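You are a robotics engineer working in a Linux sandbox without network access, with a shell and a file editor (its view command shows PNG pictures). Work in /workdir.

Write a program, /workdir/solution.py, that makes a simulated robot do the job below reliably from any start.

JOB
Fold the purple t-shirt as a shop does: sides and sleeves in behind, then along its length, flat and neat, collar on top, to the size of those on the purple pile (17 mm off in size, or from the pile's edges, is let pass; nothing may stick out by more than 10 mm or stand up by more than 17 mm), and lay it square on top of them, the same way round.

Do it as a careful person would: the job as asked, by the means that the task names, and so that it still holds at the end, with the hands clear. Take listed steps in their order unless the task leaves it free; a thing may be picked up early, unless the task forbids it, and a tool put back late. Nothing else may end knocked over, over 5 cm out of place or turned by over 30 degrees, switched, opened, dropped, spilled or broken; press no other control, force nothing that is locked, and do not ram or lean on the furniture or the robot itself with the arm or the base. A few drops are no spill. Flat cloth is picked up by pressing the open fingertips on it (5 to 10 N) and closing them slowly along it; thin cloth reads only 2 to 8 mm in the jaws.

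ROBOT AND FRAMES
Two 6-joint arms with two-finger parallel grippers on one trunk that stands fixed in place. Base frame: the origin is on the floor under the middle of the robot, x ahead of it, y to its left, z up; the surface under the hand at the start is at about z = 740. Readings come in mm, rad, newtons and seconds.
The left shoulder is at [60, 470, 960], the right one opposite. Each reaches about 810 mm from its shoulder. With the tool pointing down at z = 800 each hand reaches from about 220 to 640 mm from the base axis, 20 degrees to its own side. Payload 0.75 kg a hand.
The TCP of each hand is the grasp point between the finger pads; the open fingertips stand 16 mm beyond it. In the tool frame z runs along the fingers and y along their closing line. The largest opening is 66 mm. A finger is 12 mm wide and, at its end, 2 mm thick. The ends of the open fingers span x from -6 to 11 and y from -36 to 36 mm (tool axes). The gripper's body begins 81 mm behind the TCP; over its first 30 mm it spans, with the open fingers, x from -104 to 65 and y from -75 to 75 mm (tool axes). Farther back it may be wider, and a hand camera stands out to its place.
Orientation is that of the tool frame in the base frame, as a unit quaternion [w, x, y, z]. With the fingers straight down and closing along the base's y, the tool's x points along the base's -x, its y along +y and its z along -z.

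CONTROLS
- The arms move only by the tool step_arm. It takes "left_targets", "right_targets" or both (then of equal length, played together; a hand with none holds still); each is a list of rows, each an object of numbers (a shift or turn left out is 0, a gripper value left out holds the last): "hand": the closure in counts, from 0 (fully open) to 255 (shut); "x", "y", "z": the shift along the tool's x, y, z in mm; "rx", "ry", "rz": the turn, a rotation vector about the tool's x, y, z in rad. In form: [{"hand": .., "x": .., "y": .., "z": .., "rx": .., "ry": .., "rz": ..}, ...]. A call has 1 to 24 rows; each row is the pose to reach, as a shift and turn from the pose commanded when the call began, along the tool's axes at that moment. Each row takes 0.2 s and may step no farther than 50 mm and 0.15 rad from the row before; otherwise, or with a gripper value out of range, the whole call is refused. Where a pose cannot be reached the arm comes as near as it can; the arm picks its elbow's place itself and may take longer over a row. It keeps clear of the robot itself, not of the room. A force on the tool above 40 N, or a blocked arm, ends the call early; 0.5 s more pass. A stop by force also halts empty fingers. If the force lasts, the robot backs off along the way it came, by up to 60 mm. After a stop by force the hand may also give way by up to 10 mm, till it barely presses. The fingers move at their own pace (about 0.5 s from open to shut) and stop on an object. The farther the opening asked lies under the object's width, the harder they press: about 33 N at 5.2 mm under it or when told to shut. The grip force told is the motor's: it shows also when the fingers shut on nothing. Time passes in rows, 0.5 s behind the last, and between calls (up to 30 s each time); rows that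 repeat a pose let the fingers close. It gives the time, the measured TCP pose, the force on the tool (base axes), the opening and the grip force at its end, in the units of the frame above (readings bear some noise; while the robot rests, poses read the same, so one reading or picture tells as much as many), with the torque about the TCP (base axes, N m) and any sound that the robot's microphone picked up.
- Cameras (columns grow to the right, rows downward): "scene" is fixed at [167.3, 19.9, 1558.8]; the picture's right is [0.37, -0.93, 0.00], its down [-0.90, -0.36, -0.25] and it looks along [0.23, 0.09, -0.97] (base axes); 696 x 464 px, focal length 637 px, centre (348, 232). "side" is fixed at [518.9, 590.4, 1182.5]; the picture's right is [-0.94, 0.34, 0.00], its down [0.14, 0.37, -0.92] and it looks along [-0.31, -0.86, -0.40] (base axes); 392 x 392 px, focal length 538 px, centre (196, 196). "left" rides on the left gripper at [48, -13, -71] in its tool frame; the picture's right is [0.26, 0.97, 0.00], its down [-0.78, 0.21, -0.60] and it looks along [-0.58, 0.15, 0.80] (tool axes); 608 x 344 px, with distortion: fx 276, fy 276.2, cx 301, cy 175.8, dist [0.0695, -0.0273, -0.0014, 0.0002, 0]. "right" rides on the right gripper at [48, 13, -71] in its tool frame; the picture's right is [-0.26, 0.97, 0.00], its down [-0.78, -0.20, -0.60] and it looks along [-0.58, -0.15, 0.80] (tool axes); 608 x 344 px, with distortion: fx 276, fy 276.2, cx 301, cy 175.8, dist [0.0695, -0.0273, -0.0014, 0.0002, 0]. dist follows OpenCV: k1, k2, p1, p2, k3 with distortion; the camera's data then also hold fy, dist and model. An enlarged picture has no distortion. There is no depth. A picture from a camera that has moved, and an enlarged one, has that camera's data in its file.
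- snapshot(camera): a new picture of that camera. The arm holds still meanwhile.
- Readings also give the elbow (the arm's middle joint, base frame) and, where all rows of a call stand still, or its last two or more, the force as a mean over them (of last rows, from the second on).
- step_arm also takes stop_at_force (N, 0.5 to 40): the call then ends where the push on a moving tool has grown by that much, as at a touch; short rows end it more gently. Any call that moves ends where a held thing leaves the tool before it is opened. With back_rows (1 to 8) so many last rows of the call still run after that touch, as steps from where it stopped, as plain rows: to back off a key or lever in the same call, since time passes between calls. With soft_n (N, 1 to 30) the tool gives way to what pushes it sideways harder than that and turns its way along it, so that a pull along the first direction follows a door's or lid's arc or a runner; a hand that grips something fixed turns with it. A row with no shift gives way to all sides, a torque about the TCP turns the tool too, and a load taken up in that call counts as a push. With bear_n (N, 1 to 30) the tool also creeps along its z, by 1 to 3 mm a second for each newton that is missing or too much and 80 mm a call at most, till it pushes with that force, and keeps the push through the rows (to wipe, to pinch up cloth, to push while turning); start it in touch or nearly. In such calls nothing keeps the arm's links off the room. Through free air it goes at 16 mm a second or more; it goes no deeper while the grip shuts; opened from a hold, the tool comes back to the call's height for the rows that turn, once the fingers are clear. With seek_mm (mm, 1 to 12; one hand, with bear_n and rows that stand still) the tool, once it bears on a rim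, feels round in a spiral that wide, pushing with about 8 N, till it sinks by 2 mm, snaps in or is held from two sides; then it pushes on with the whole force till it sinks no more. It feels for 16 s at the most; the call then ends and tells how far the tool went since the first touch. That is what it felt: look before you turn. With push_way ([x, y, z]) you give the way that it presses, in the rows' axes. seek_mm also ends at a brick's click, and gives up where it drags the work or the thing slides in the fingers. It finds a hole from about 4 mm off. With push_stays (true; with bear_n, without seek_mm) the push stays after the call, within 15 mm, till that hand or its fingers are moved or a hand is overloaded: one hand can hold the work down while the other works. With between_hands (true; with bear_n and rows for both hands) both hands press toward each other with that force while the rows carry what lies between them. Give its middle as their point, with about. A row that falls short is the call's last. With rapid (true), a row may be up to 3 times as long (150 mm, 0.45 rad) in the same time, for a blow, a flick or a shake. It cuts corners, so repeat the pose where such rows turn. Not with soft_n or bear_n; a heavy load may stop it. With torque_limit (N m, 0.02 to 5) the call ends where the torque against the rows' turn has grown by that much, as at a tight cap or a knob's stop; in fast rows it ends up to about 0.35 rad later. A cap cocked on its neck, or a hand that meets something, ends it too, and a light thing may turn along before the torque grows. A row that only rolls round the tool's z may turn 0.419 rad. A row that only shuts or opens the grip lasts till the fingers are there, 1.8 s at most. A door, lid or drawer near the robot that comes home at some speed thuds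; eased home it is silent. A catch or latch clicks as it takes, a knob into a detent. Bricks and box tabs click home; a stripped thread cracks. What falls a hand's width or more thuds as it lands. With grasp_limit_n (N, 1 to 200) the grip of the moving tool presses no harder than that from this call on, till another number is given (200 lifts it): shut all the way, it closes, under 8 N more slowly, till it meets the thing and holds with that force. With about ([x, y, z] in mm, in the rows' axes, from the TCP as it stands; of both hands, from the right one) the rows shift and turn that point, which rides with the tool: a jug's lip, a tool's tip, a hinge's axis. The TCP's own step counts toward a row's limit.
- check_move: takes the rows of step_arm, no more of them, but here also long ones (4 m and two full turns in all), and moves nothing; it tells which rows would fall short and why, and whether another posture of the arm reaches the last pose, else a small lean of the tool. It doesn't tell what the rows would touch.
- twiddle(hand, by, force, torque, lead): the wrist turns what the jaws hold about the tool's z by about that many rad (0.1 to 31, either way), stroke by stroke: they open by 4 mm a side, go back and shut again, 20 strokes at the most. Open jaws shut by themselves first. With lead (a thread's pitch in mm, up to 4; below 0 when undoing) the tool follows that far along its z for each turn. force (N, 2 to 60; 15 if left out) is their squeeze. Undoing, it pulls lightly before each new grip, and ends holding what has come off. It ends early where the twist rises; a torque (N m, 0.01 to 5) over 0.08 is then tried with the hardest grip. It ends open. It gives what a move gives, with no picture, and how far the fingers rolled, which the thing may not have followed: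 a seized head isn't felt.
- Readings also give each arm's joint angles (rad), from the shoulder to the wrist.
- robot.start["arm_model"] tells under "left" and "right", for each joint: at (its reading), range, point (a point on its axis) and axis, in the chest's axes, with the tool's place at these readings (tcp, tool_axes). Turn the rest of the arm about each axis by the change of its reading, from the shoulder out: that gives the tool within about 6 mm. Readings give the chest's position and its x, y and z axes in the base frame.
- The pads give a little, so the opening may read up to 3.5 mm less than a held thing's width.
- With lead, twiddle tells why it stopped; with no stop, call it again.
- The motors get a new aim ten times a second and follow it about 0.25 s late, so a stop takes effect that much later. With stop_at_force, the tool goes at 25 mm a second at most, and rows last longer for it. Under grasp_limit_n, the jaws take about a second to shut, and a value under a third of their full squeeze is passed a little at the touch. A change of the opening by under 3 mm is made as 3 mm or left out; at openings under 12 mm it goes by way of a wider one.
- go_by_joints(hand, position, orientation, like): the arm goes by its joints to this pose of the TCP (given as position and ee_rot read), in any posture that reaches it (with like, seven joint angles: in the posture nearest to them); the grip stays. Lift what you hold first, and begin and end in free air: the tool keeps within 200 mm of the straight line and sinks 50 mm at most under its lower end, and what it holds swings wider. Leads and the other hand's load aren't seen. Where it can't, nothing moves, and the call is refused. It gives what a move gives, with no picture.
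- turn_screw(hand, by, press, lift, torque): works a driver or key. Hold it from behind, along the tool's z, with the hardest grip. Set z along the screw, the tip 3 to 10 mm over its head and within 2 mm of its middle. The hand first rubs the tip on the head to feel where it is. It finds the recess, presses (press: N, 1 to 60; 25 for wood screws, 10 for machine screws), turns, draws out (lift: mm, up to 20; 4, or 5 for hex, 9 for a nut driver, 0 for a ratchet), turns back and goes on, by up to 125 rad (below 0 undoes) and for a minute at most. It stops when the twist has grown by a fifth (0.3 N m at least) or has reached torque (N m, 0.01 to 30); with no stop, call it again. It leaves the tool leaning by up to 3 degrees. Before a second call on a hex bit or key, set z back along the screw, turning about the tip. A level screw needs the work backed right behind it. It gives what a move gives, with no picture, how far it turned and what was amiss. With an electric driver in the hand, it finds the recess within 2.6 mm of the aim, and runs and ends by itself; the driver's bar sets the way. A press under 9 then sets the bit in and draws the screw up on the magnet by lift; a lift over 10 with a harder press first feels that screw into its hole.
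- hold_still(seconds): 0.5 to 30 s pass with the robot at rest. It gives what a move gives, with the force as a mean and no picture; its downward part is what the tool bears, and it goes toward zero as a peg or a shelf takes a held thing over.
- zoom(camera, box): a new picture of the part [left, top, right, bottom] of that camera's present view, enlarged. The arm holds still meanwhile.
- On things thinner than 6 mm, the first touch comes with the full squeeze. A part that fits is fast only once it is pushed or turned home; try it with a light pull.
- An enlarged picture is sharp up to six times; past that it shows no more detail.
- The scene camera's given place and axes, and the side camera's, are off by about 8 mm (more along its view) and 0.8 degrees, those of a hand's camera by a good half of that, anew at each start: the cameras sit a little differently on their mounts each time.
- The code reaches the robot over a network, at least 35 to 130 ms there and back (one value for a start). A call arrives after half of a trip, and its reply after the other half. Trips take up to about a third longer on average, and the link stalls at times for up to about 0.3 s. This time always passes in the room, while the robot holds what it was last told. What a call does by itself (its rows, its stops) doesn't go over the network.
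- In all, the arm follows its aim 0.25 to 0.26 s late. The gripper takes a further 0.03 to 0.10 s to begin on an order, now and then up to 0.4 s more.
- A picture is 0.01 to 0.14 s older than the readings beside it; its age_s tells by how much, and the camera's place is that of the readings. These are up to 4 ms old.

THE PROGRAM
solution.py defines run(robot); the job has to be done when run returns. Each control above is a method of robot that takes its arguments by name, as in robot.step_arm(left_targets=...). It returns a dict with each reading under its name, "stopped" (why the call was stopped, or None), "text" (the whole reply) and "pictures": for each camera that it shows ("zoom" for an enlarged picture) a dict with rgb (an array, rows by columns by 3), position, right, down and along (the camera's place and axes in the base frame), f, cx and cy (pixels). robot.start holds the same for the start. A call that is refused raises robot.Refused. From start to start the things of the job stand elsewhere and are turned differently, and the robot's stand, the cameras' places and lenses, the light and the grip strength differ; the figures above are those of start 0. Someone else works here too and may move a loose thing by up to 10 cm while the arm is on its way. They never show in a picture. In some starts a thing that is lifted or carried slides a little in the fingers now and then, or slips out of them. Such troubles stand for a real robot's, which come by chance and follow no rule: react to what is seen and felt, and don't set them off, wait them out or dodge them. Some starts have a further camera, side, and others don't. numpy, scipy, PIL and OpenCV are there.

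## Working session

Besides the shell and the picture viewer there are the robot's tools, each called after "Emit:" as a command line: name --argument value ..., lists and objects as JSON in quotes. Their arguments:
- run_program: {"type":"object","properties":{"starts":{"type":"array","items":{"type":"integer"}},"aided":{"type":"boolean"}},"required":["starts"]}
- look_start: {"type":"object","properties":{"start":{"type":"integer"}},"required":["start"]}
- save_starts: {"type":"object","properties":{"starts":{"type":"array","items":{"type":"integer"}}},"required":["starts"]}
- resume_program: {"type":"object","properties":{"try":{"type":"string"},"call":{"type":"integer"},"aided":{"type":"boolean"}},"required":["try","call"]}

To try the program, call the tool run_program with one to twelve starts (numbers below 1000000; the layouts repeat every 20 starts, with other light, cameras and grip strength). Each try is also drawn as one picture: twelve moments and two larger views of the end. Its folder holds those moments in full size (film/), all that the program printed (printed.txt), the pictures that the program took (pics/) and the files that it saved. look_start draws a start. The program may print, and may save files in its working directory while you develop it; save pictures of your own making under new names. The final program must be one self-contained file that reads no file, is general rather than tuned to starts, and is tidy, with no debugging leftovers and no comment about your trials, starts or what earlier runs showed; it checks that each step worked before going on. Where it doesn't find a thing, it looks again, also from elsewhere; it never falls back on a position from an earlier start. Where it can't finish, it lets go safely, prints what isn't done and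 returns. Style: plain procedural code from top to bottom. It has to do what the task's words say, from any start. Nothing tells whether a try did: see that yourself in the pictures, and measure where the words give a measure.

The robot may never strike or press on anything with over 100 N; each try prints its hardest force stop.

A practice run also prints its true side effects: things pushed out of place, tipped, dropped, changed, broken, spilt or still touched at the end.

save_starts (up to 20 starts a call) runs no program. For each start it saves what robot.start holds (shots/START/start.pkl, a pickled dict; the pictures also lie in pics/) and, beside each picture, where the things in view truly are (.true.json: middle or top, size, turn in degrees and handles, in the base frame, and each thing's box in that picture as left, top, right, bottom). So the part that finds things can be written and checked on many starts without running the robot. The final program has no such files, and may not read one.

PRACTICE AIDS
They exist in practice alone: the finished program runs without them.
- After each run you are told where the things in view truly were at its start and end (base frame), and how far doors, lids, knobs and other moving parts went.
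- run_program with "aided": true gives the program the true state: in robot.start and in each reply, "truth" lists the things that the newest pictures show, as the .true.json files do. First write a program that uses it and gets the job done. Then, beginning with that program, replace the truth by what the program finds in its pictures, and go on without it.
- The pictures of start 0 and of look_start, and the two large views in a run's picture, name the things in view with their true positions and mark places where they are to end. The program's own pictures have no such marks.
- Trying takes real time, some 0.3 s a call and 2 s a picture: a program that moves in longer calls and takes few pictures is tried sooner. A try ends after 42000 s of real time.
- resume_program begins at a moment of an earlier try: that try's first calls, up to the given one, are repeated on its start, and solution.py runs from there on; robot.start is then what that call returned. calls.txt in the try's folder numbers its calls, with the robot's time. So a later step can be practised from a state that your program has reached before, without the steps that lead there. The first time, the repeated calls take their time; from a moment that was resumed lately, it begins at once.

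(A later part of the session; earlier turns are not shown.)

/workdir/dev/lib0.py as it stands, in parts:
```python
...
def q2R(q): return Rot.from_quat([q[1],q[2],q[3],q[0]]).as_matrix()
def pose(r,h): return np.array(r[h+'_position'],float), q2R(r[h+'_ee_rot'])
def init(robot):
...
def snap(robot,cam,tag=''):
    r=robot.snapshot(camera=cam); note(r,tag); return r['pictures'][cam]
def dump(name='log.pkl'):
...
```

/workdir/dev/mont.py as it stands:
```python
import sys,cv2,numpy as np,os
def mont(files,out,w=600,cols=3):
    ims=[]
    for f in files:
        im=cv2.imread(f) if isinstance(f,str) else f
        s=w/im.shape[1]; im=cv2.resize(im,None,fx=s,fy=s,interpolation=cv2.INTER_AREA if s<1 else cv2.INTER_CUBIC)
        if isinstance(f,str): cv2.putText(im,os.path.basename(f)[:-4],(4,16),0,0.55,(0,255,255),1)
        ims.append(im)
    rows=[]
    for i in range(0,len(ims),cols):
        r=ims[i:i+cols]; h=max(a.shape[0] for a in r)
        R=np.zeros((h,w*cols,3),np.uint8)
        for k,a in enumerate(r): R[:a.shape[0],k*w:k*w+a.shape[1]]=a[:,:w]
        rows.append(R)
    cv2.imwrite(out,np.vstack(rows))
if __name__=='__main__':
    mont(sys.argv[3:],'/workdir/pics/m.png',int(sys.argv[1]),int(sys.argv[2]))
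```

Emit:
run_program --starts '[1,17,2,14]'

```text
start 1: the program ran to its end; ended at 22 s after 48 calls; force stops 0; side effects: none; picture: runs/004_start1/film.png
truly, at the start (base frame, mm): purple t-shirt middle [431.0, 20.0, 742.0], its own corners (two of the hem, then the upper outer ends) [[200.0, -147.0, 742.0], [200.0, 186.0, 742.0], [546.0, 272.0, 743.0], [546.0, -232.0, 743.0]], the middle of its top edge [634.0, 20.0, 742.0], 100% lying open; folded purple t-shirt middle [449.0, 488.0, 771.0], turned -88.0 degrees; folded purple t-shirt middle [460.0, 482.0, 750.0], turned -90.0 degrees
truly, at the end (base frame, mm): purple t-shirt middle [431.0, 20.0, 742.0], its own corners (two of the hem, then the upper outer ends) [[200.0, -147.0, 742.0], [200.0, 186.0, 742.0], [546.0, 272.0, 743.0], [546.0, -232.0, 743.0]], the middle of its top edge [634.0, 20.0, 742.0], 100% lying open; folded purple t-shirt middle [449.0, 488.0, 771.0], turned -88.0 degrees; folded purple t-shirt middle [460.0, 482.0, 750.0], turned -90.0 degrees
d meet the robot's body; short by 10.0 mm and 0.0 rad; no clear posture reaches the last pose from here; it does with the tool turned by [-0.192, 0.192, 0.0] rad about the base axes)
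hem v [235, 175, 740] every row is in reach
hem v [255, 175, 740] every row is in reach
hem v [275, 175, 740] every row is in reach
hem t15 [215, 175, 740] every row is in reach
hem t25 [215, 175, 740] every row is in reach
hem t35 [215, 175, 740] every row is in reach
hem t25 [230, 175, 740] every row is in reach
hem end t25 [215, 45, 745] every row is in reach
hem end t25 [230, 45, 745] every row is in reach
slv end [545, -30, 745] every row is in reach
slv end [545, -30, 745] every row is in reach
collar [640, 100, 745] every row is in reach
pile near [195, 500, 785] left hand would fall short: row 1 (row 1: the arm would meet the robot's body; short by 83.0 mm and 0.454 rad; no clear posture reaches the last pose from here)
pile near [215, 500, 785] left hand would fall short: row 1 (row 1: the arm would meet the robot's body; short by 51.0 mm and 0.279 rad; no clear posture reaches the last pose from here; it does with the tool turned by [0.0, 0.524, 0.0] rad about the base axes)
pile near [240, 500, 785] left hand would fall short: row 1 (row 1: the arm would meet the robot's body; short by 4.0 mm and 0.017 rad; no clear posture reaches the last pose from here; it does with the tool turned by [0.0, 0.262, 0.0] rad about the base axes)
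pile near [195, 500, 785] left hand would fall short: row 1 (row 1: the arm would meet the robot's body; short by 44.0 mm and 0.244 rad; no clear posture reaches the last pose from here)
pile near [195, 500, 785] left hand would fall short: row 1 (row 1: the arm would meet the robot's body; short by 42.0 mm and 0.227 rad; no clear posture reaches the last pose from here)
pile side [306, 410, 785] every row is in reach
pile side [285, 295, 785] every row is in reach
R hem [235, 175, 740] every row is in reach
R hem [265, 175, 740] every row is in reach
R hem [235, 175, 740] every row is in reach
R hem [215, 175, 740] every row is in reach
view           t=18.4 r p=[ 381.1 -153.7 1021.8] err=[ 1.1 -3.7  1.8] rot=[ 0.1 -0.4 -0.6] F=[-13.8, -11.1, -5.6] gap=66.0 gf=0.1 stop=None
view           t=20.2 r p=[ 301.6 -155.8  806. ] err=[1.6 4.2 6. ] rot=[ 0.5 -0.  -0. ] F=[1.1, 2.6, 3.8] gap=66.0 gf=0.0 stop=None
view           t=21.7 r p=[ 448.7 -160.8  801.9] err=[-1.3 -0.8  1.9] rot=[ 0.3  0.1 -0.2] F=[-10.8, -9.7, 1.2] gap=66.0 gf=0.0 stop=None

start 17: the program ran to its end; ended at 26 s after 48 calls; force stops 0; side effects: none; picture: runs/004_start17/film.png
truly, at the start (base frame, mm): purple t-shirt middle [431.0, 20.0, 742.0], its own corners (two of the hem, then the upper outer ends) [[200.0, -147.0, 742.0], [200.0, 186.0, 742.0], [546.0, 272.0, 743.0], [546.0, -232.0, 743.0]], the middle of its top edge [634.0, 20.0, 742.0], 100% lying open; confetti tube middle [570.0, -474.0, 845.0], turned -95.0 degrees; bubble tub middle [568.0, -467.0, 1172.0], turned -89.0 degrees; folded purple t-shirt middle [306.0, 505.0, 771.0], turned -95.0 degrees; confetti tube middle [575.0, -557.0, 845.0], turned -88.0 degrees; folded purple t-shirt middle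 [316.0, 492.0, 750.0], turned -97.0 degrees
truly, at the end (base frame, mm): purple t-shirt middle [431.0, 20.0, 742.0], its own corners (two of the hem, then the upper outer ends) [[200.0, -147.0, 742.0], [200.0, 186.0, 742.0], [546.0, 272.0, 743.0], [546.0, -232.0, 743.0]], the middle of its top edge [634.0, 20.0, 742.0], 100% lying open; folded purple t-shirt middle [306.0, 505.0, 771.0], turned -95.0 degrees; folded purple t-shirt middle [316.0, 492.0, 750.0], turned -97.0 degrees; confetti tube middle [570.0, -474.0, 845.0], turned -95.0 degrees; confetti tube middle [575.0, -557.0, 845.0], turned -88.0 degrees
ld meet the robot's body; short by 9.0 mm and 0.0 rad; no clear posture reaches the last pose from here; it does with the tool turned by [-0.192, 0.192, 0.0] rad about the base axes)
hem v [235, 175, 740] every row is in reach
hem v [255, 175, 740] every row is in reach
hem v [275, 175, 740] every row is in reach
hem t15 [215, 175, 740] every row is in reach
hem t25 [215, 175, 740] every row is in reach
hem t35 [215, 175, 740] every row is in reach
hem t25 [230, 175, 740] every row is in reach
hem end t25 [215, 45, 745] every row is in reach
hem end t25 [230, 45, 745] every row is in reach
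slv end [545, -30, 745] every row is in reach
slv end [545, -30, 745] every row is in reach
collar [640, 100, 745] every row is in reach
pile near [195, 500, 785] left hand would fall short: row 1 (row 1: the arm would meet the robot's body; short by 84.0 mm and 0.471 rad; no clear posture reaches the last pose from here)
pile near [215, 500, 785] left hand would fall short: row 1 (row 1: the arm would meet the robot's body; short by 53.0 mm and 0.297 rad; no clear posture reaches the last pose from here; it does with the tool turned by [0.0, 0.524, 0.0] rad about the base axes)
pile near [240, 500, 785] left hand would fall short: row 1 (row 1: the arm would meet the robot's body; short by 9.0 mm and 0.052 rad; no clear posture reaches the last pose from here; it does with the tool turned by [0.0, 0.262, 0.0] rad about the base axes)
pile near [195, 500, 785] left hand would fall short: row 1 (row 1: the arm would meet the robot's body; short by 48.0 mm and 0.262 rad; no clear posture reaches the last pose from here)
pile near [195, 500, 785] left hand would fall short: row 1 (row 1: the arm would meet the robot's body; short by 47.0 mm and 0.262 rad; no clear posture reaches the last pose from here)
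pile side [306, 410, 785] every row is in reach
pile side [285, 295, 785] every row is in reach
R hem [235, 175, 740] every row is in reach
R hem [265, 175, 740] every row is in reach
R hem [235, 175, 740] every row is in reach
R hem [215, 175, 740] every row is in reach
view           t=21.9 r p=[ 379.7 -152.8 1021. ] err=[-0.3 -2.8  1. ] rot=[-0.4 -0.5 -0.6] F=[-13.9, -11.0, -5.6] gap=66.0 gf=0.1 stop=None
view           t=23.9 r p=[ 300.8 -157.7  806.6] err=[0.8 2.3 6.6] rot=[ 0.5 -0.2  0.1] F=[0.5, 1.5, 4.4] gap=66.0 gf=0.0 stop=None
view           t=25.5 r p=[ 451.7 -161.   801.3] err=[ 1.7 -1.   1.3] rot=[ 0.1 -0.1 -0.6] F=[-11.3, -8.9, 1.7] gap=66.0 gf=0.1 stop=None

start 2: the program ran to its end; ended at 22 s after 48 calls; force stops 0; side effects: none; picture: runs/004_start2/film.png
truly, at the start (base frame, mm): purple t-shirt middle [431.0, 20.0, 742.0], its own corners (two of the hem, then the upper outer ends) [[200.0, -147.0, 742.0], [200.0, 186.0, 742.0], [546.0, 272.0, 743.0], [546.0, -232.0, 743.0]], the middle of its top edge [634.0, 20.0, 742.0], 100% lying open
truly, at the end (base frame, mm): purple t-shirt middle [431.0, 20.0, 742.0], its own corners (two of the hem, then the upper outer ends) [[200.0, -147.0, 742.0], [200.0, 186.0, 742.0], [546.0, 272.0, 743.0], [546.0, -232.0, 743.0]], the middle of its top edge [634.0, 20.0, 742.0], 100% lying open; folded purple t-shirt middle [455.0, 488.0, 771.0], turned -69.0 degrees; folded purple t-shirt middle [468.0, 486.0, 750.0], turned -71.0 degrees
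ld meet the robot's body; short by 7.0 mm and 0.0 rad; no clear posture reaches the last pose from here; it does with the tool turned by [-0.192, 0.192, 0.0] rad about the base axes)
hem v [235, 175, 740] every row is in reach
hem v [255, 175, 740] every row is in reach
hem v [275, 175, 740] every row is in reach
hem t15 [215, 175, 740] every row is in reach
hem t25 [215, 175, 740] every row is in reach
hem t35 [215, 175, 740] every row is in reach
hem t25 [230, 175, 740] every row is in reach
hem end t25 [215, 45, 745] every row is in reach
hem end t25 [230, 45, 745] every row is in reach
slv end [545, -30, 745] every row is in reach
slv end [545, -30, 745] every row is in reach
collar [640, 100, 745] every row is in reach
pile near [195, 500, 785] left hand would fall short: row 1 (row 1: the arm would meet the robot's body; short by 84.0 mm and 0.471 rad; no clear posture reaches the last pose from here)
pile near [215, 500, 785] left hand would fall short: row 1 (row 1: the arm would meet the robot's body; short by 55.0 mm and 0.297 rad; no clear posture reaches the last pose from here; it does with the tool turned by [0.0, 0.524, 0.0] rad about the base axes)
pile near [240, 500, 785] left hand would fall short: row 1 (row 1: the arm would meet the robot's body; short by 9.0 mm and 0.052 rad; no clear posture reaches the last pose from here; it does with the tool turned by [0.0, 0.262, 0.0] rad about the base axes)
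pile near [195, 500, 785] left hand would fall short: row 1 (row 1: the arm would meet the robot's body; short by 49.0 mm and 0.262 rad; no clear posture reaches the last pose from here)
pile near [195, 500, 785] left hand would fall short: row 1 (row 1: the arm would meet the robot's body; short by 48.0 mm and 0.262 rad; no clear posture reaches the last pose from here)
pile side [306, 410, 785] every row is in reach
pile side [285, 295, 785] every row is in reach
R hem [235, 175, 740] every row is in reach
R hem [265, 175, 740] every row is in reach
R hem [235, 175, 740] every row is in reach
R hem [215, 175, 740] every row is in reach
view           t=18.6 r p=[ 380.2 -151.7 1020.1] err=[ 0.2 -1.7  0.1] rot=[ 0.1 -0.3 -0.5] F=[-14.2, -11.6, -5.1] gap=65.9 gf=0.0 stop=None
view           t=20.4 r p=[ 302.2 -156.3  806.6] err=[2.2 3.7 6.6] rot=[ 0.8 -0.3  0.1] F=[1.2, 1.5, 4.7] gap=65.9 gf=0.1 stop=None
view           t=21.8 r p=[ 446.9 -160.6  801.4] err=[-3.1 -0.6  1.4] rot=[ 0.3  0.1 -0.2] F=[-11.5, -8.7, 1.9] gap=65.9 gf=0.1 stop=None

start 14: the program ran to its end; ended at 21 s after 48 calls; force stops 0; side effects: none; picture: runs/004_start14/film.png
truly, at the start (base frame, mm): purple t-shirt middle [431.0, 20.0, 742.0], its own corners (two of the hem, then the upper outer ends) [[200.0, -147.0, 742.0], [200.0, 186.0, 742.0], [546.0, 272.0, 743.0], [546.0, -232.0, 743.0]], the middle of its top edge [634.0, 20.0, 742.0], 100% lying open; folded purple t-shirt middle [461.0, 506.0, 771.0], turned -72.0 degrees; folded purple t-shirt middle [474.0, 506.0, 750.0], turned -75.0 degrees; confetti tube middle [570.0, -474.0, 845.0], turned -95.0 degrees
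truly, at the end (base frame, mm): purple t-shirt middle [431.0, 20.0, 742.0], its own corners (two of the hem, then the upper outer ends) [[200.0, -147.0, 742.0], [200.0, 186.0, 742.0], [546.0, 272.0, 743.0], [546.0, -232.0, 743.0]], the middle of its top edge [634.0, 20.0, 742.0], 100% lying open; folded purple t-shirt middle [461.0, 506.0, 771.0], turned -72.0 degrees; folded purple t-shirt middle [474.0, 506.0, 750.0], turned -75.0 degrees
ld meet the robot's body; short by 9.0 mm and 0.0 rad; no clear posture reaches the last pose from here; it does with the tool turned by [-0.192, 0.192, 0.0] rad about the base axes)
hem v [235, 175, 740] every row is in reach
hem v [255, 175, 740] every row is in reach
hem v [275, 175, 740] every row is in reach
hem t15 [215, 175, 740] every row is in reach
hem t25 [215, 175, 740] every row is in reach
hem t35 [215, 175, 740] every row is in reach
hem t25 [230, 175, 740] every row is in reach
hem end t25 [215, 45, 745] every row is in reach
hem end t25 [230, 45, 745] every row is in reach
slv end [545, -30, 745] every row is in reach
slv end [545, -30, 745] every row is in reach
collar [640, 100, 745] every row is in reach
pile near [195, 500, 785] left hand would fall short: row 1 (row 1: the arm would meet the robot's body; short by 84.0 mm and 0.471 rad; no clear posture reaches the last pose from here)
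pile near [215, 500, 785] left hand would fall short: row 1 (row 1: the arm would meet the robot's body; short by 52.0 mm and 0.297 rad; no clear posture reaches the last pose from here; it does with the tool turned by [0.0, 0.524, 0.0] rad about the base axes)
pile near [240, 500, 785] left hand would fall short: row 1 (row 1: the arm would meet the robot's body; short by 5.0 mm and 0.035 rad; no clear posture reaches the last pose from here; it does with the tool turned by [0.0, 0.262, 0.0] rad about the base axes)
pile near [195, 500, 785] left hand would fall short: row 1 (row 1: the arm would meet the robot's body; short by 46.0 mm and 0.244 rad; no clear posture reaches the last pose from here)
pile near [195, 500, 785] left hand would fall short: row 1 (row 1: the arm would meet the robot's body; short by 46.0 mm and 0.244 rad; no clear posture reaches the last pose from here)
pile side [306, 410, 785] every row is in reach
pile side [285, 295, 785] every row is in reach
R hem [235, 175, 740] every row is in reach
R hem [265, 175, 740] every row is in reach
R hem [235, 175, 740] every row is in reach
R hem [215, 175, 740] every row is in reach
view           t=17.8 r p=[ 380.7 -151.7 1020.5] err=[ 0.7 -1.7  0.5] rot=[-0.2 -0.3 -0.4] F=[-15.7, -12.9, -6.7] gap=65.9 gf=0.0 stop=None
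view           t=19.7 r p=[ 302.8 -155.9  806.4] err=[2.8 4.1 6.4] rot=[ 0.7 -0.2  0.1] F=[2.0, 2.4, 4.8] gap=65.9 gf=0.1 stop=None
view           t=21.1 r p=[ 449.1 -161.2  801.3] err=[-0.9 -1.2  1.3] rot=[ 0.1 -0.1 -0.3] F=[-12.1, -9.8, 2.1] gap=65.9 gf=0.0 stop=None
```

```bash
cd /workdir/runs; ls -l --time-style=full-iso */printed.txt; cut -c1-330 004_start1/printed.txt
```

```text
-rw-r--r-- 1 agent agent 5896 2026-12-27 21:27:58.965922587 +0000 003_start1/printed.txt
-rw-r--r-- 1 agent agent 4022 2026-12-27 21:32:40.673932884 +0000 004_start1/printed.txt
-rw-r--r-- 1 agent agent 4019 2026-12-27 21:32:40.321932871 +0000 004_start14/printed.txt
-rw-r--r-- 1 agent agent 4028 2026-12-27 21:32:47.853933146 +0000 004_start17/printed.txt
-rw-r--r-- 1 agent agent 4030 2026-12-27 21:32:42.841932963 +0000 004_start2/printed.txt
view           t=3.2 l p=[ 377.1  152.7 1018.3] err=[-2.9  2.7 -1.7] rot=[ 0.2 -0.5 -0. ] F=[-11.4, 9.2, -4.9] gap=66.0 gf=0.0 stop=None
view           t=4.3 l p=[422.  200.6 991.1] err=[ 2.   0.6 -8.9] rot=[0.8 0.9 0.4] F=[18.7, -11.6, 3.7] gap=66.0 gf=0.0 stop=None
view           t=6.3 l p=[422.4 450.8 996.5] err=[ 2.4  0.8 -3.5] rot=[-0.5  0.   0.5] F=[13.7, -0.4, 0.1] gap=66.0 gf=0.2 stop=None
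view           t=7.8 l p=[452.2 449.6 886.6] err=[ 2.2 -0.4  6.6] rot=[-0.5 -0.4  0.3] F=[1.4, 0.2, 3.9] gap=66.0 gf=0.1 stop=None
view           t=9.6 l p=[301.3 299.2 848.8] err=[ 1.3 -0.8 -1.2] rot=[0.2 0.3 0.2] F=[8.7, -5.0, -3.3] gap=66.0 gf=0.1 stop=None
view           t=10.8 l p=[300.8 203.5 802.3] err=[0.8 3.5 2.3] rot=[ 0.3 -0.2 -0. ] F=[-5.2, 5.7, 3.1] gap=66.0 gf=0.0 stop=None
view           t=12.2 l p=[451.4 202.7 804.8] err=[1.4 2.7 4.8] rot=[ 0.2 -0.2  0.3] F=[-9.7, 6.5, 3.1] gap=66.0 gf=0.1 stop=None
{'stopped': None, 'text': "left hand would fall short: row 1 (row 1: the arm would meet the robot's body; short by 10.0 mm and 0.0 rad; no clear posture reaches the last pose from here; it does with the tool turned by [-0.192, 0.192, 0.0] rad about the base axes)", 'left hand would fall short': "row 1 (row 1: the arm would meet 
hem v [215, 175, 740] left hand would fall short: row 1 (row 1: the arm would meet the robot's body; short by 10.0 mm and 0.0 rad; no clear posture reaches the last pose from here; it does with the tool turned by [-0.192, 0.192, 0.0] rad about the base axes)
hem v [235, 175, 740] every row is in reach
hem v [255, 175, 740] every row is in reach
hem v [275, 175, 740] every row is in reach
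hem t15 [215, 175, 740] every row is in reach
hem t25 [215, 175, 740] every row is in reach
hem t35 [215, 175, 740] every row is in reach
hem t25 [230, 175, 740] every row is in reach
hem end t25 [215, 45, 745] every row is in reach
hem end t25 [230, 45, 745] every row is in reach
slv end [545, -30, 745] every row is in reach
slv end [545, -30, 745] every row is in reach
collar [640, 100, 745] every row is in reach
pile near [195, 500, 785] left hand would fall short: row 1 (row 1: the arm would meet the robot's body; short by 83.0 mm and 0.454 rad; no clear posture reaches the last pose from here)
pile near [215, 500, 785] left hand would fall short: row 1 (row 1: the arm would meet the robot's body; short by 51.0 mm and 0.279 rad; no clear posture reaches the last pose from here; it does with the tool turned by [0.0, 0.524, 0.0] rad about the base axes)
pile near [240, 500, 785] left hand would fall short: row 1 (row 1: the arm would meet the robot's body; short by 4.0 mm and 0.017 rad; no clear posture reaches the last pose from here; it does with the tool turned by [0.0, 0.262, 0.0] rad about the base axes)
pile near [195, 500, 785] left hand would fall short: row 1 (row 1: the arm would meet the robot's body; short by 44.0 mm and 0.244 rad; no clear posture reaches the last pose from here)
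pile near [195, 500, 785] left hand would fall short: row 1 (row 1: the arm would meet the robot's body; short by 42.0 mm and 0.227 rad; no clear posture reaches the last pose from here)
pile side [306, 410, 785] every row is in reach
pile side [285, 295, 785] every row is in reach
R hem [235, 175, 740] every row is in reach
R hem [265, 175, 740] every row is in reach
R hem [235, 175, 740] every row is in reach
R hem [215, 175, 740] every row is in reach
view           t=18.4 r p=[ 381.1 -153.7 1021.8] err=[ 1.1 -3.7  1.8] rot=[ 0.1 -0.4 -0.6] F=[-13.8, -11.1, -5.6] gap=66.0 gf=0.1 stop=None
view           t=20.2 r p=[ 301.6 -155.8  806. ] err=[1.6 4.2 6. ] rot=[ 0.5 -0.  -0. ] F=[1.1, 2.6, 3.8] gap=66.0 gf=0.0 stop=None
view           t=21.7 r p=[ 448.7 -160.8  801.9] err=[-1.3 -0.8  1.9] rot=[ 0.3  0.1 -0.2] F=[-10.8, -9.7, 1.2] gap=66.0 gf=0.0 stop=None
```

```bash
cd /workdir/dev
ls ../runs/004_start1/pics | grep png | tr '\n' ' '; P=../runs/004_start1/pics; python3 mont.py 608 3 $(ls $P/*left.png | sed -n 2,8p) $P/002_scene.png $(ls $P/*right.png | sed -n 2p)
```

```text
000_left.png 000_right.png 000_scene.png 000_side.png 002_scene.png 004_left.png 006_left.png 008_left.png 011_left.png 013_left.png 015_left.png 017_left.png 046_right.png 049_right.png 051_right.png 
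```

View /workdir/pics/m.png

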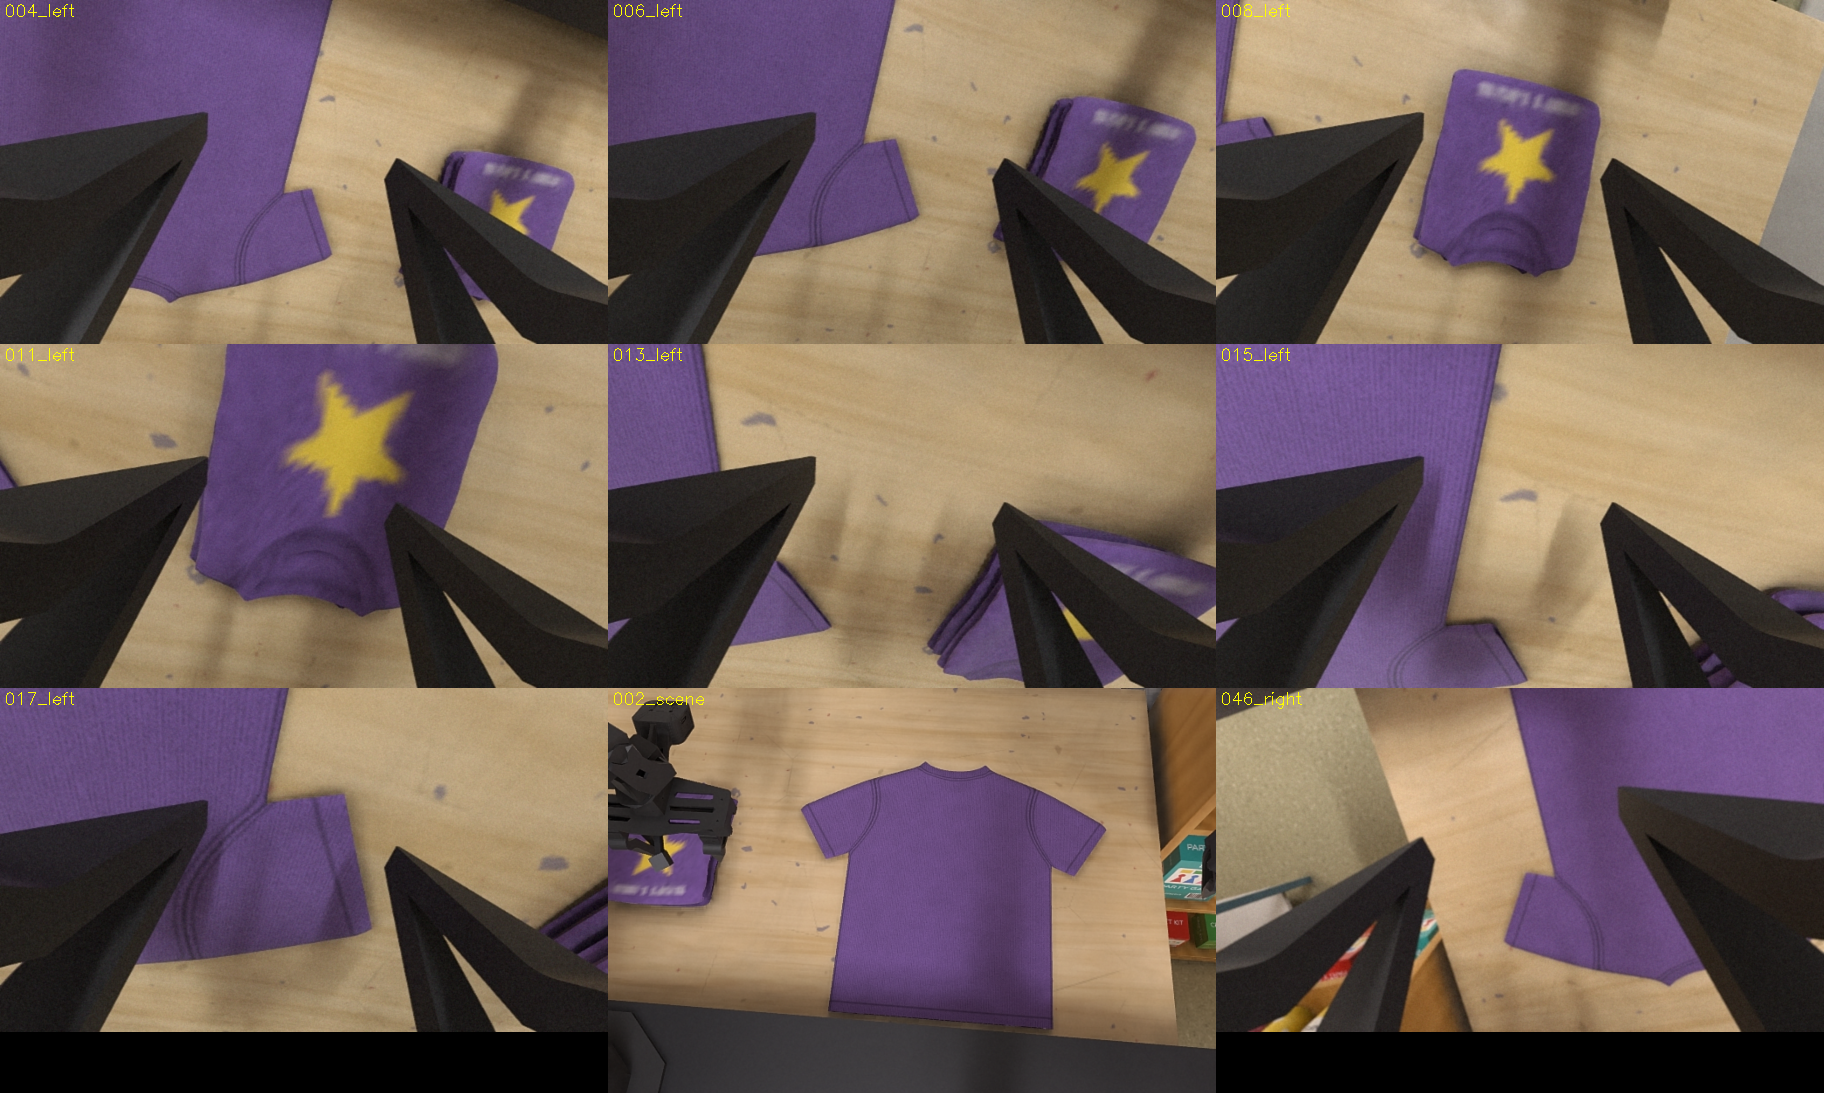

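```bash
cd /workdir/dev; cat > vis0.py <<'E'
import numpy as np, cv2, pickle
from scipy.spatial.transform import Rotation as Rot
from scipy.optimize import least_squares
def axes(pic): 
    M=np.array([pic['right'],pic['down'],pic['along']],float).T
    u,_,v=np.linalg.svd(M); return u@v
def K(pic): return np.array([[pic['f'],0,pic['cx']],[0,pic.get('fy',pic['f']),pic['cy']],[0,0,1.]])
def D(pic): return np.array(pic.get('dist',np.zeros(5)),float)
def rays(pic,uv):
    n=cv2.undistortPoints(np.array(uv,float).reshape(-1,1,2),K(pic),D(pic)).reshape(-1,2)
    return np.c_[n,np.ones(len(n))]
def ground(pic,uv,z,C=None,R=None):
    C=np.array(pic['position']) if C is None else C; R=axes(pic) if R is None else R
    d=rays(pic,uv)@R.T
    return C+d*((z-C[2])/d[:,2])[:,None]
def project(pic,P,C=None,R=None):
    C=np.array(pic['position']) if C is None else C; R=axes(pic) if R is None else R
    c=(np.array(P,float).reshape(-1,3)-C)@R
    return cv2.projectPoints(c,np.zeros(3),np.zeros(3),K(pic),D(pic))[0].reshape(-1,2)
def masks(rgb):
    f=cv2.GaussianBlur(rgb,(0,0),0.8).astype(np.float32)+4
    r,g,b=f[...,0],f[...,1],f[...,2]
    pur=(np.log(b/g)>0.17)&(np.log(r/g)>-0.0)&(b>45)
    wood=(np.log(r/b)>0.15)&(np.log(g/b)>0.08)&(r>70)
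    return pur,wood
def edgepts(rgb):
    pur,wood=masks(rgb)
    pur=cv2.morphologyEx(pur.astype(np.uint8),cv2.MORPH_OPEN,np.ones((3,3)))
    cs,_=cv2.findContours(pur,cv2.RETR_EXTERNAL,cv2.CHAIN_APPROX_NONE)
    c=max(cs,key=cv2.contourArea).reshape(-1,2)
    near=cv2.dilate(wood.astype(np.uint8),np.ones((7,7)))
    h,w=pur.shape
    ok=(near[c[:,1],c[:,0]]>0)&(c[:,0]>2)&(c[:,1]>2)&(c[:,0]<w-3)&(c[:,1]<h-3)
    return c,ok
E
python3 - <<'E'
from vis0 import *
L=pickle.load(open('../runs/004_start1/log.pkl','rb'))
pic=[l for l in L if l[0]=='clear'][0][1]['pictures']['scene']
c,ok=edgepts(pic['rgb'])
ap=cv2.approxPolyDP(c.reshape(-1,1,2),1.2,True).reshape(-1,2)
G=ground(pic,ap,742)
for a,g in zip(ap,G): print(a,np.round(g,1))
print([k for k in L[0][1]])
E
```

```text
[222 138] [549.9 278.5 742. ]
[222 141] [544.9 277.7 742. ]
[250 194] [462.1 224.  742. ]
[274 187] [476.  191.2 742. ]
[276 189] [473.1 187.9 742. ]
[275 207] [444.8 185.8 742. ]
[253 364] [222.1 185.9 742. ]
[254 369] [215.8 183.7 742. ]
[507 389] [ 217.7 -139.7  742. ]
[506 206] [ 473.7 -141.   742. ]
[510 204] [ 477.4 -146.7  742. ]
[533 214] [ 464.5 -178.8  742. ]
[567 166] [ 545.5 -230.2  742. ]
[568 161] [ 554. -232.  742.]
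[566 158] [ 558.7 -229.4  742. ]
[514 128] [ 603.5 -154.1  742. ]
[494 118] [ 618.5 -124.4  742. ]
[447 100] [644.6 -53.  742. ]
[432  90] [660.8 -29.6 742. ]
[414  96] [647.6  -2.5 742. ]
[391  96] [644.7  32.6 742. ]
[374  92] [649.7  59.  742. ]
[365  86] [659.5  73.5 742. ]
[361  86] [659.   79.7 742. ]
[358  89] [653.1  83.9 742. ]
[345  94] [642.4 103.  742. ]
[282 111] [604.  195.4 742. ]
[235 130] [565.2 261.3 742. ]
['stopped', 'text', 'time', 'left_position', 'left_ee_rot', 'left_ft_force', 'left_torque', 'left_finger_gap', 'left_gripper_force', 'left_joint angles', 'left_elbow', 'right_position', 'right_ee_rot', 'right_ft_force', 'right_torque', 'right_finger_gap', 'right_gripper_force', 'right_joint angles', 'right_elbow', "left joints allow a turn about the tool's z of", "right joints allow a turn about the tool's z of", 'chest position', 'chest axes', 'pictures']
```

```bash
cd /workdir/dev; cat > cal1.py <<'E'
from vis0 import *
import sys
def poly(q):
    h=[(200,166.5),(q[0],166.5),(q[1],q[2]),(546,252),(q[3],200),(q[4],150),(q[5],85),(q[6],q[7]),(q[8],38),(q[9],0)]
    h=np.array(h,float); return np.vstack([h,(h[::-1]*[1,-1])[1:]])+[0,19.7]
def sd(P,V):
    A=V; B=np.roll(V,-1,0); e=B-A
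    t=np.clip(((P[:,None]-A)*e).sum(-1)/(e*e).sum(-1),0,1)
    d=P[:,None]-(A+t[...,None]*e); dd=np.linalg.norm(d,axis=-1); k=dd.argmin(1); i=np.arange(len(P))
    s=np.sign(e[k,0]*d[i,k,1]-e[k,1]*d[i,k,0]); return dd[i,k]*s
q0=np.array([468,457,203,576,604,638,654,54,643,638.])
views=[]
for s in (1,17,2,14):
    L=pickle.load(open(f'../runs/004_start{s}/log.pkl','rb'))
    last=None
    for tag,r,cmd in L:
        if 'left_position' in r: last=r
        for cam,pic in r.get('pictures',{}).items():
            c,ok=edgepts(pic['rgb']); uv=c[ok][::4]
            G=ground(pic,uv,742)[:,:2]; m=np.abs(sd(G,poly(q0)))<40
            if m.sum()>70: views.append((s,cam,pic,uv[m],last))
def res(x,v,q,prior=True):
    s,cam,pic,uv,_=v
    R=Rot.from_rotvec(np.radians(x[3:])).as_matrix()@axes(pic); C=pic['position']+x[:3]
    G=ground(pic,uv,742,C,R); dist=np.linalg.norm(G-C,axis=1)
    r=sd(G[:,:2],poly(q))/(dist/pic['f'])
    return np.r_[r,x[:3]/8,x[3:]/3]
X=[np.zeros(6) for v in views]; q=q0
for it in range(4):
    X=[least_squares(res,x,args=(v,q),loss='soft_l1').x for x,v in zip(X,views)]
    q=least_squares(lambda q:np.concatenate([res(x,v,q) for x,v in zip(X,views)]),q,loss='soft_l1').x
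print(np.round(q,1))
for x,v in zip(X,views):
    r=res(x,v,q)[:-6]; s,cam,pic,uv,last=v
    ex=''
    if cam!='scene':
        p=np.array(last[cam+'_position']); Rt=Rot.from_quat(np.roll(last[cam+'_ee_rot'],-1)).as_matrix()
        dR=Rot.from_rotvec(np.radians(x[3:])).as_matrix()
        tip=p+16*Rt[:,2]; tt=pic['position']+x[:3]+dR@(tip-pic['position'])
        ex=f'tcp {np.round(p)} tip err {np.round(tt-tip,1)} rot(tool) {np.round(Rt.T@x[3:],1)}'
    print(s,cam,len(uv),np.round(x,1),'res',round(np.median(np.abs(r)),2),ex)
E
python3 cal1.py
```

```text
[470.  455.8 202.1 578.  606.2 633.7 650.4  50.3 642.1 635.8]
1 scene 261 [-12.1  -8.1  17.6   0.4   0.4  -0.2] res 0.54 
1 left 121 [ -5.8  14.5 -25.8  -0.9  -3.1   0.8] res 0.25 tcp [ 377.  153. 1018.] tip err [ -0.6  13.  -25.5] rot(tool) [ 1.1 -3.1 -0.3]
1 left 103 [-10.1  10.6 -26.9  -1.2  -3.7   0.7] res 0.37 tcp [422. 201. 991.] tip err [ -3.9   8.7 -26.1] rot(tool) [ 1.4 -3.7 -0.2]
1 left 94 [ 20.7  -0.8 -27.3  -0.7  -3.3   0.9] res 0.28 tcp [301. 204. 802.] tip err [ 25.4  -1.1 -24.6] rot(tool) [ 0.7 -3.3 -0.9]
1 left 139 [ 3.5  5.2 -7.4 -2.6 -0.8 -1.6] res 0.39 tcp [451. 203. 805.] tip err [ 4.9 -0.  -7.3] rot(tool) [ 2.6 -0.7  1.5]
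1 right 120 [ -7.7 -12.6 -31.8   3.   -3.3  -0.5] res 0.3 tcp [ 381. -154. 1022.] tip err [ -2.1  -7.5 -31.8] rot(tool) [-3.  -3.2 -0.8]
1 right 93 [ 12.3  -1.5 -30.6   2.3  -5.1  -1.7] res 0.25 tcp [ 302. -156.  806.] tip err [ 19.4   0.4 -26.4] rot(tool) [-2.3 -5.1  1.6]
1 right 148 [ 8.2 -7.1 -6.   4.2 -0.2  0.7] res 0.43 tcp [ 449. -161.  802.] tip err [ 8.7 -0.1 -6.5] rot(tool) [-4.2 -0.2 -0.7]
17 scene 232 [49.8 -3.4  2.9 -0.   2.8 -0.7] res 0.83 
17 left 155 [13.3 18.5 -7.1 -3.   0.9  0.3] res 0.3 tcp [ 380.  151. 1019.] tip err [11.7 13.2 -7.8] rot(tool) [2.9 0.9 0.9]
17 left 105 [ -7.2  12.5 -24.9  -2.9  -2.8   0.4] res 0.37 tcp [421. 200. 991.] tip err [ -2.4   7.6 -24.8] rot(tool) [ 2.8 -2.8  0.7]
17 left 83 [ 24.3  -1.8 -19.7   1.   -1.2   1.5] res 0.25 tcp [299. 201. 804.] tip err [ 25.7   1.  -18.5] rot(tool) [-1.  -1.2 -1.5]
17 left 139 [ 6.4  8.3 -2.  -3.6  0.4 -1.1] res 0.44 tcp [449. 200. 802.] tip err [ 5.9  1.8 -3. ] rot(tool) [3.6 0.5 1. ]
17 right 115 [ -7.3 -11.2 -24.1   2.9  -3.   -1.3] res 0.21 tcp [ 380. -153. 1021.] tip err [ -2.2  -6.3 -24.2] rot(tool) [-3.2 -3.  -0.1]
17 right 108 [ 21.    2.  -15.4   1.3  -1.4  -2.3] res 0.3 tcp [ 301. -158.  807.] tip err [ 22.7   2.  -14.5] rot(tool) [-1.3 -1.5  2.3]
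17 right 140 [ 4.  -7.9  1.9  4.9  0.   0.3] res 0.37 tcp [ 452. -161.  801.] tip err [ 4.  -0.1  1. ] rot(tool) [-4.9  0.1 -0.3]
2 scene 192 [80.  -0.5 -0.1 -0.1  6.1  0.5] res 0.49 
2 left 119 [ -8.8   8.6 -31.5   1.   -6.   -0.9] res 0.37 tcp [ 379.  152. 1021.] tip err [  1.8  10.3 -30. ] rot(tool) [-1.3 -6.   0.4]
2 left 103 [ -8.   11.7 -26.8   0.3  -5.5  -1.6] res 0.39 tcp [422. 200. 991.] tip err [  1.9  11.7 -25. ] rot(tool) [-0.8 -5.5  1.3]
2 left 115 [ 18.9  -2.9 -27.1   1.5  -5.   -4.4] res 0.3 tcp [298. 202. 803.] tip err [ 27.4  -4.6 -22.3] rot(tool) [-1.6 -5.   4.4]
2 left 144 [ 0.6  2.8 -9.6  0.  -3.7 -5.8] res 0.51 tcp [448. 199. 801.] tip err [ 7.1 -2.4 -6.4] rot(tool) [-0.1 -3.7  5.9]
2 right 115 [-11.7 -14.1 -13.6   6.6  -3.4   3. ] res 0.27 tcp [ 380. -152. 1020.] tip err [ -5.4  -2.1 -13.7] rot(tool) [-4.7 -3.4 -5.5]
2 right 160 [ 12.1   2.6 -11.9   3.   -2.5   2.1] res 0.49 tcp [ 302. -156.  807.] tip err [ 16.2   8.9 -10.1] rot(tool) [-3.  -2.5 -2.1]
2 right 157 [-1.8 -5.   1.4  5.1 -2.   4.2] res 0.64 tcp [ 447. -161.  801.] tip err [1.8 6.2 2.6] rot(tool) [-5.1 -2.  -4.2]
14 scene 189 [ 83.1 -21.  -15.5   1.8   5.1   0.6] res 0.48 
14 left 153 [ 17.5  20.4 -16.2  -3.2   1.    1.3] res 0.43 tcp [ 380.  151. 1020.] tip err [ 15.6  14.9 -16.8] rot(tool) [3.5 1.  0.2]
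14 left 114 [ -1.8  11.7 -33.8  -2.7  -3.    1.6] res 0.38 tcp [422. 199. 992.] tip err [  3.1   7.5 -33.5] rot(tool) [ 3.1 -3.  -0.5]
14 left 89 [ 24.7   0.1 -31.1  -1.3  -4.    3.7] res 0.35 tcp [298. 203. 802.] tip err [ 29.8   1.4 -27.8] rot(tool) [ 1.3 -4.  -3.7]
14 left 151 [17.2  9.6 -7.3 -4.7  0.7  0.6] res 0.36 tcp [450. 201. 802.] tip err [16.   2.7 -8.6] rot(tool) [ 4.7  0.7 -0.6]
14 right 113 [  0.9  -8.9 -31.    0.2  -5.6   3.8] res 0.32 tcp [ 381. -152. 1020.] tip err [ 11.3  -7.6 -29.8] rot(tool) [ 1.3 -5.6 -3.5]
14 right 135 [ 23.   -1.8 -12.5  -1.3  -3.7   6.5] res 0.38 tcp [ 303. -156.  806.] tip err [29.4  2.2 -8.9] rot(tool) [ 1.3 -3.6 -6.6]
14 right 144 [ 9.5 -8.1  0.7  0.9 -2.5  8.3] res 0.31 tcp [ 449. -161.  801.] tip err [14.6  0.6  2.9] rot(tool) [-0.9 -2.5 -8.3]
```

```bash
cd /workdir/dev; python3 - <<'E'
from vis0 import *
from mont import mont
ims=[]
for s in (0,1,2,14):
    st=pickle.load(open(f'../shots/{s}/start.pkl','rb'))
    for h in ('left','right'):
        pic=st['pictures'][h]; p=np.array(st[h+'_position']); Rt=Rot.from_quat(np.roll(st[h+'_ee_rot'],-1)).as_matrix()
        print(s,h,np.round(Rt.T@(pic['position']-p),1),np.round(Rt.T@pic['along'],3),pic['f'],pic['cx'],pic['cy'],pic['dist'])
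        im=cv2.resize(pic['rgb'][:,:,::-1],None,fx=3,fy=3,interpolation=cv2.INTER_CUBIC).copy()
        for y in (-33,33):
            for x,z,c in ((0,16,(0,0,255)),(-3,16,(0,255,255)),(3,16,(0,255,0)),(0,0,(255,0,0))):
                u=project(pic,p+Rt@[x,y,z])[0]; cv2.circle(im,tuple(np.round(u*3+1).astype(int)),3,c,-1)
        ims.append(im[3*80:3*210,3*170:3*450])
mont(ims,'../pics/m.png',840,2)
E
```

```text
0 left [ 48.2 -13.4 -71.9] [-0.576  0.152  0.803] 276.0 301.0 175.8 [ 0.0695 -0.0273 -0.0014  0.0002  0.    ]
0 right [ 48.3  13.2 -71. ] [-0.575 -0.153  0.804] 276.0 301.0 175.8 [ 0.0695 -0.0273 -0.0014  0.0002  0.    ]
1 left [ 47.3 -12.7 -71.8] [-0.577  0.154  0.802] 276.0 301.0 175.8 [ 0.0695 -0.0273 -0.0014  0.0002  0.    ]
1 right [ 48.2  12.5 -71.2] [-0.575 -0.153  0.804] 276.0 301.0 175.8 [ 0.0695 -0.0273 -0.0014  0.0002  0.    ]
2 left [ 48.2 -12.  -72.3] [-0.578  0.154  0.801] 276.0 301.0 175.8 [ 0.0695 -0.0273 -0.0014  0.0002  0.    ]
2 right [ 47.6  12.4 -70.8] [-0.578 -0.153  0.802] 276.0 301.0 175.8 [ 0.0695 -0.0273 -0.0014  0.0002  0.    ]
14 left [ 48.1 -12.1 -72.1] [-0.577  0.154  0.802] 276.0 301.0 175.8 [ 0.0695 -0.0273 -0.0014  0.0002  0.    ]
14 right [ 48.7  12.7 -70.2] [-0.577 -0.154  0.802] 276.0 301.0 175.8 [ 0.0695 -0.0273 -0.0014  0.0002  0.    ]
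```

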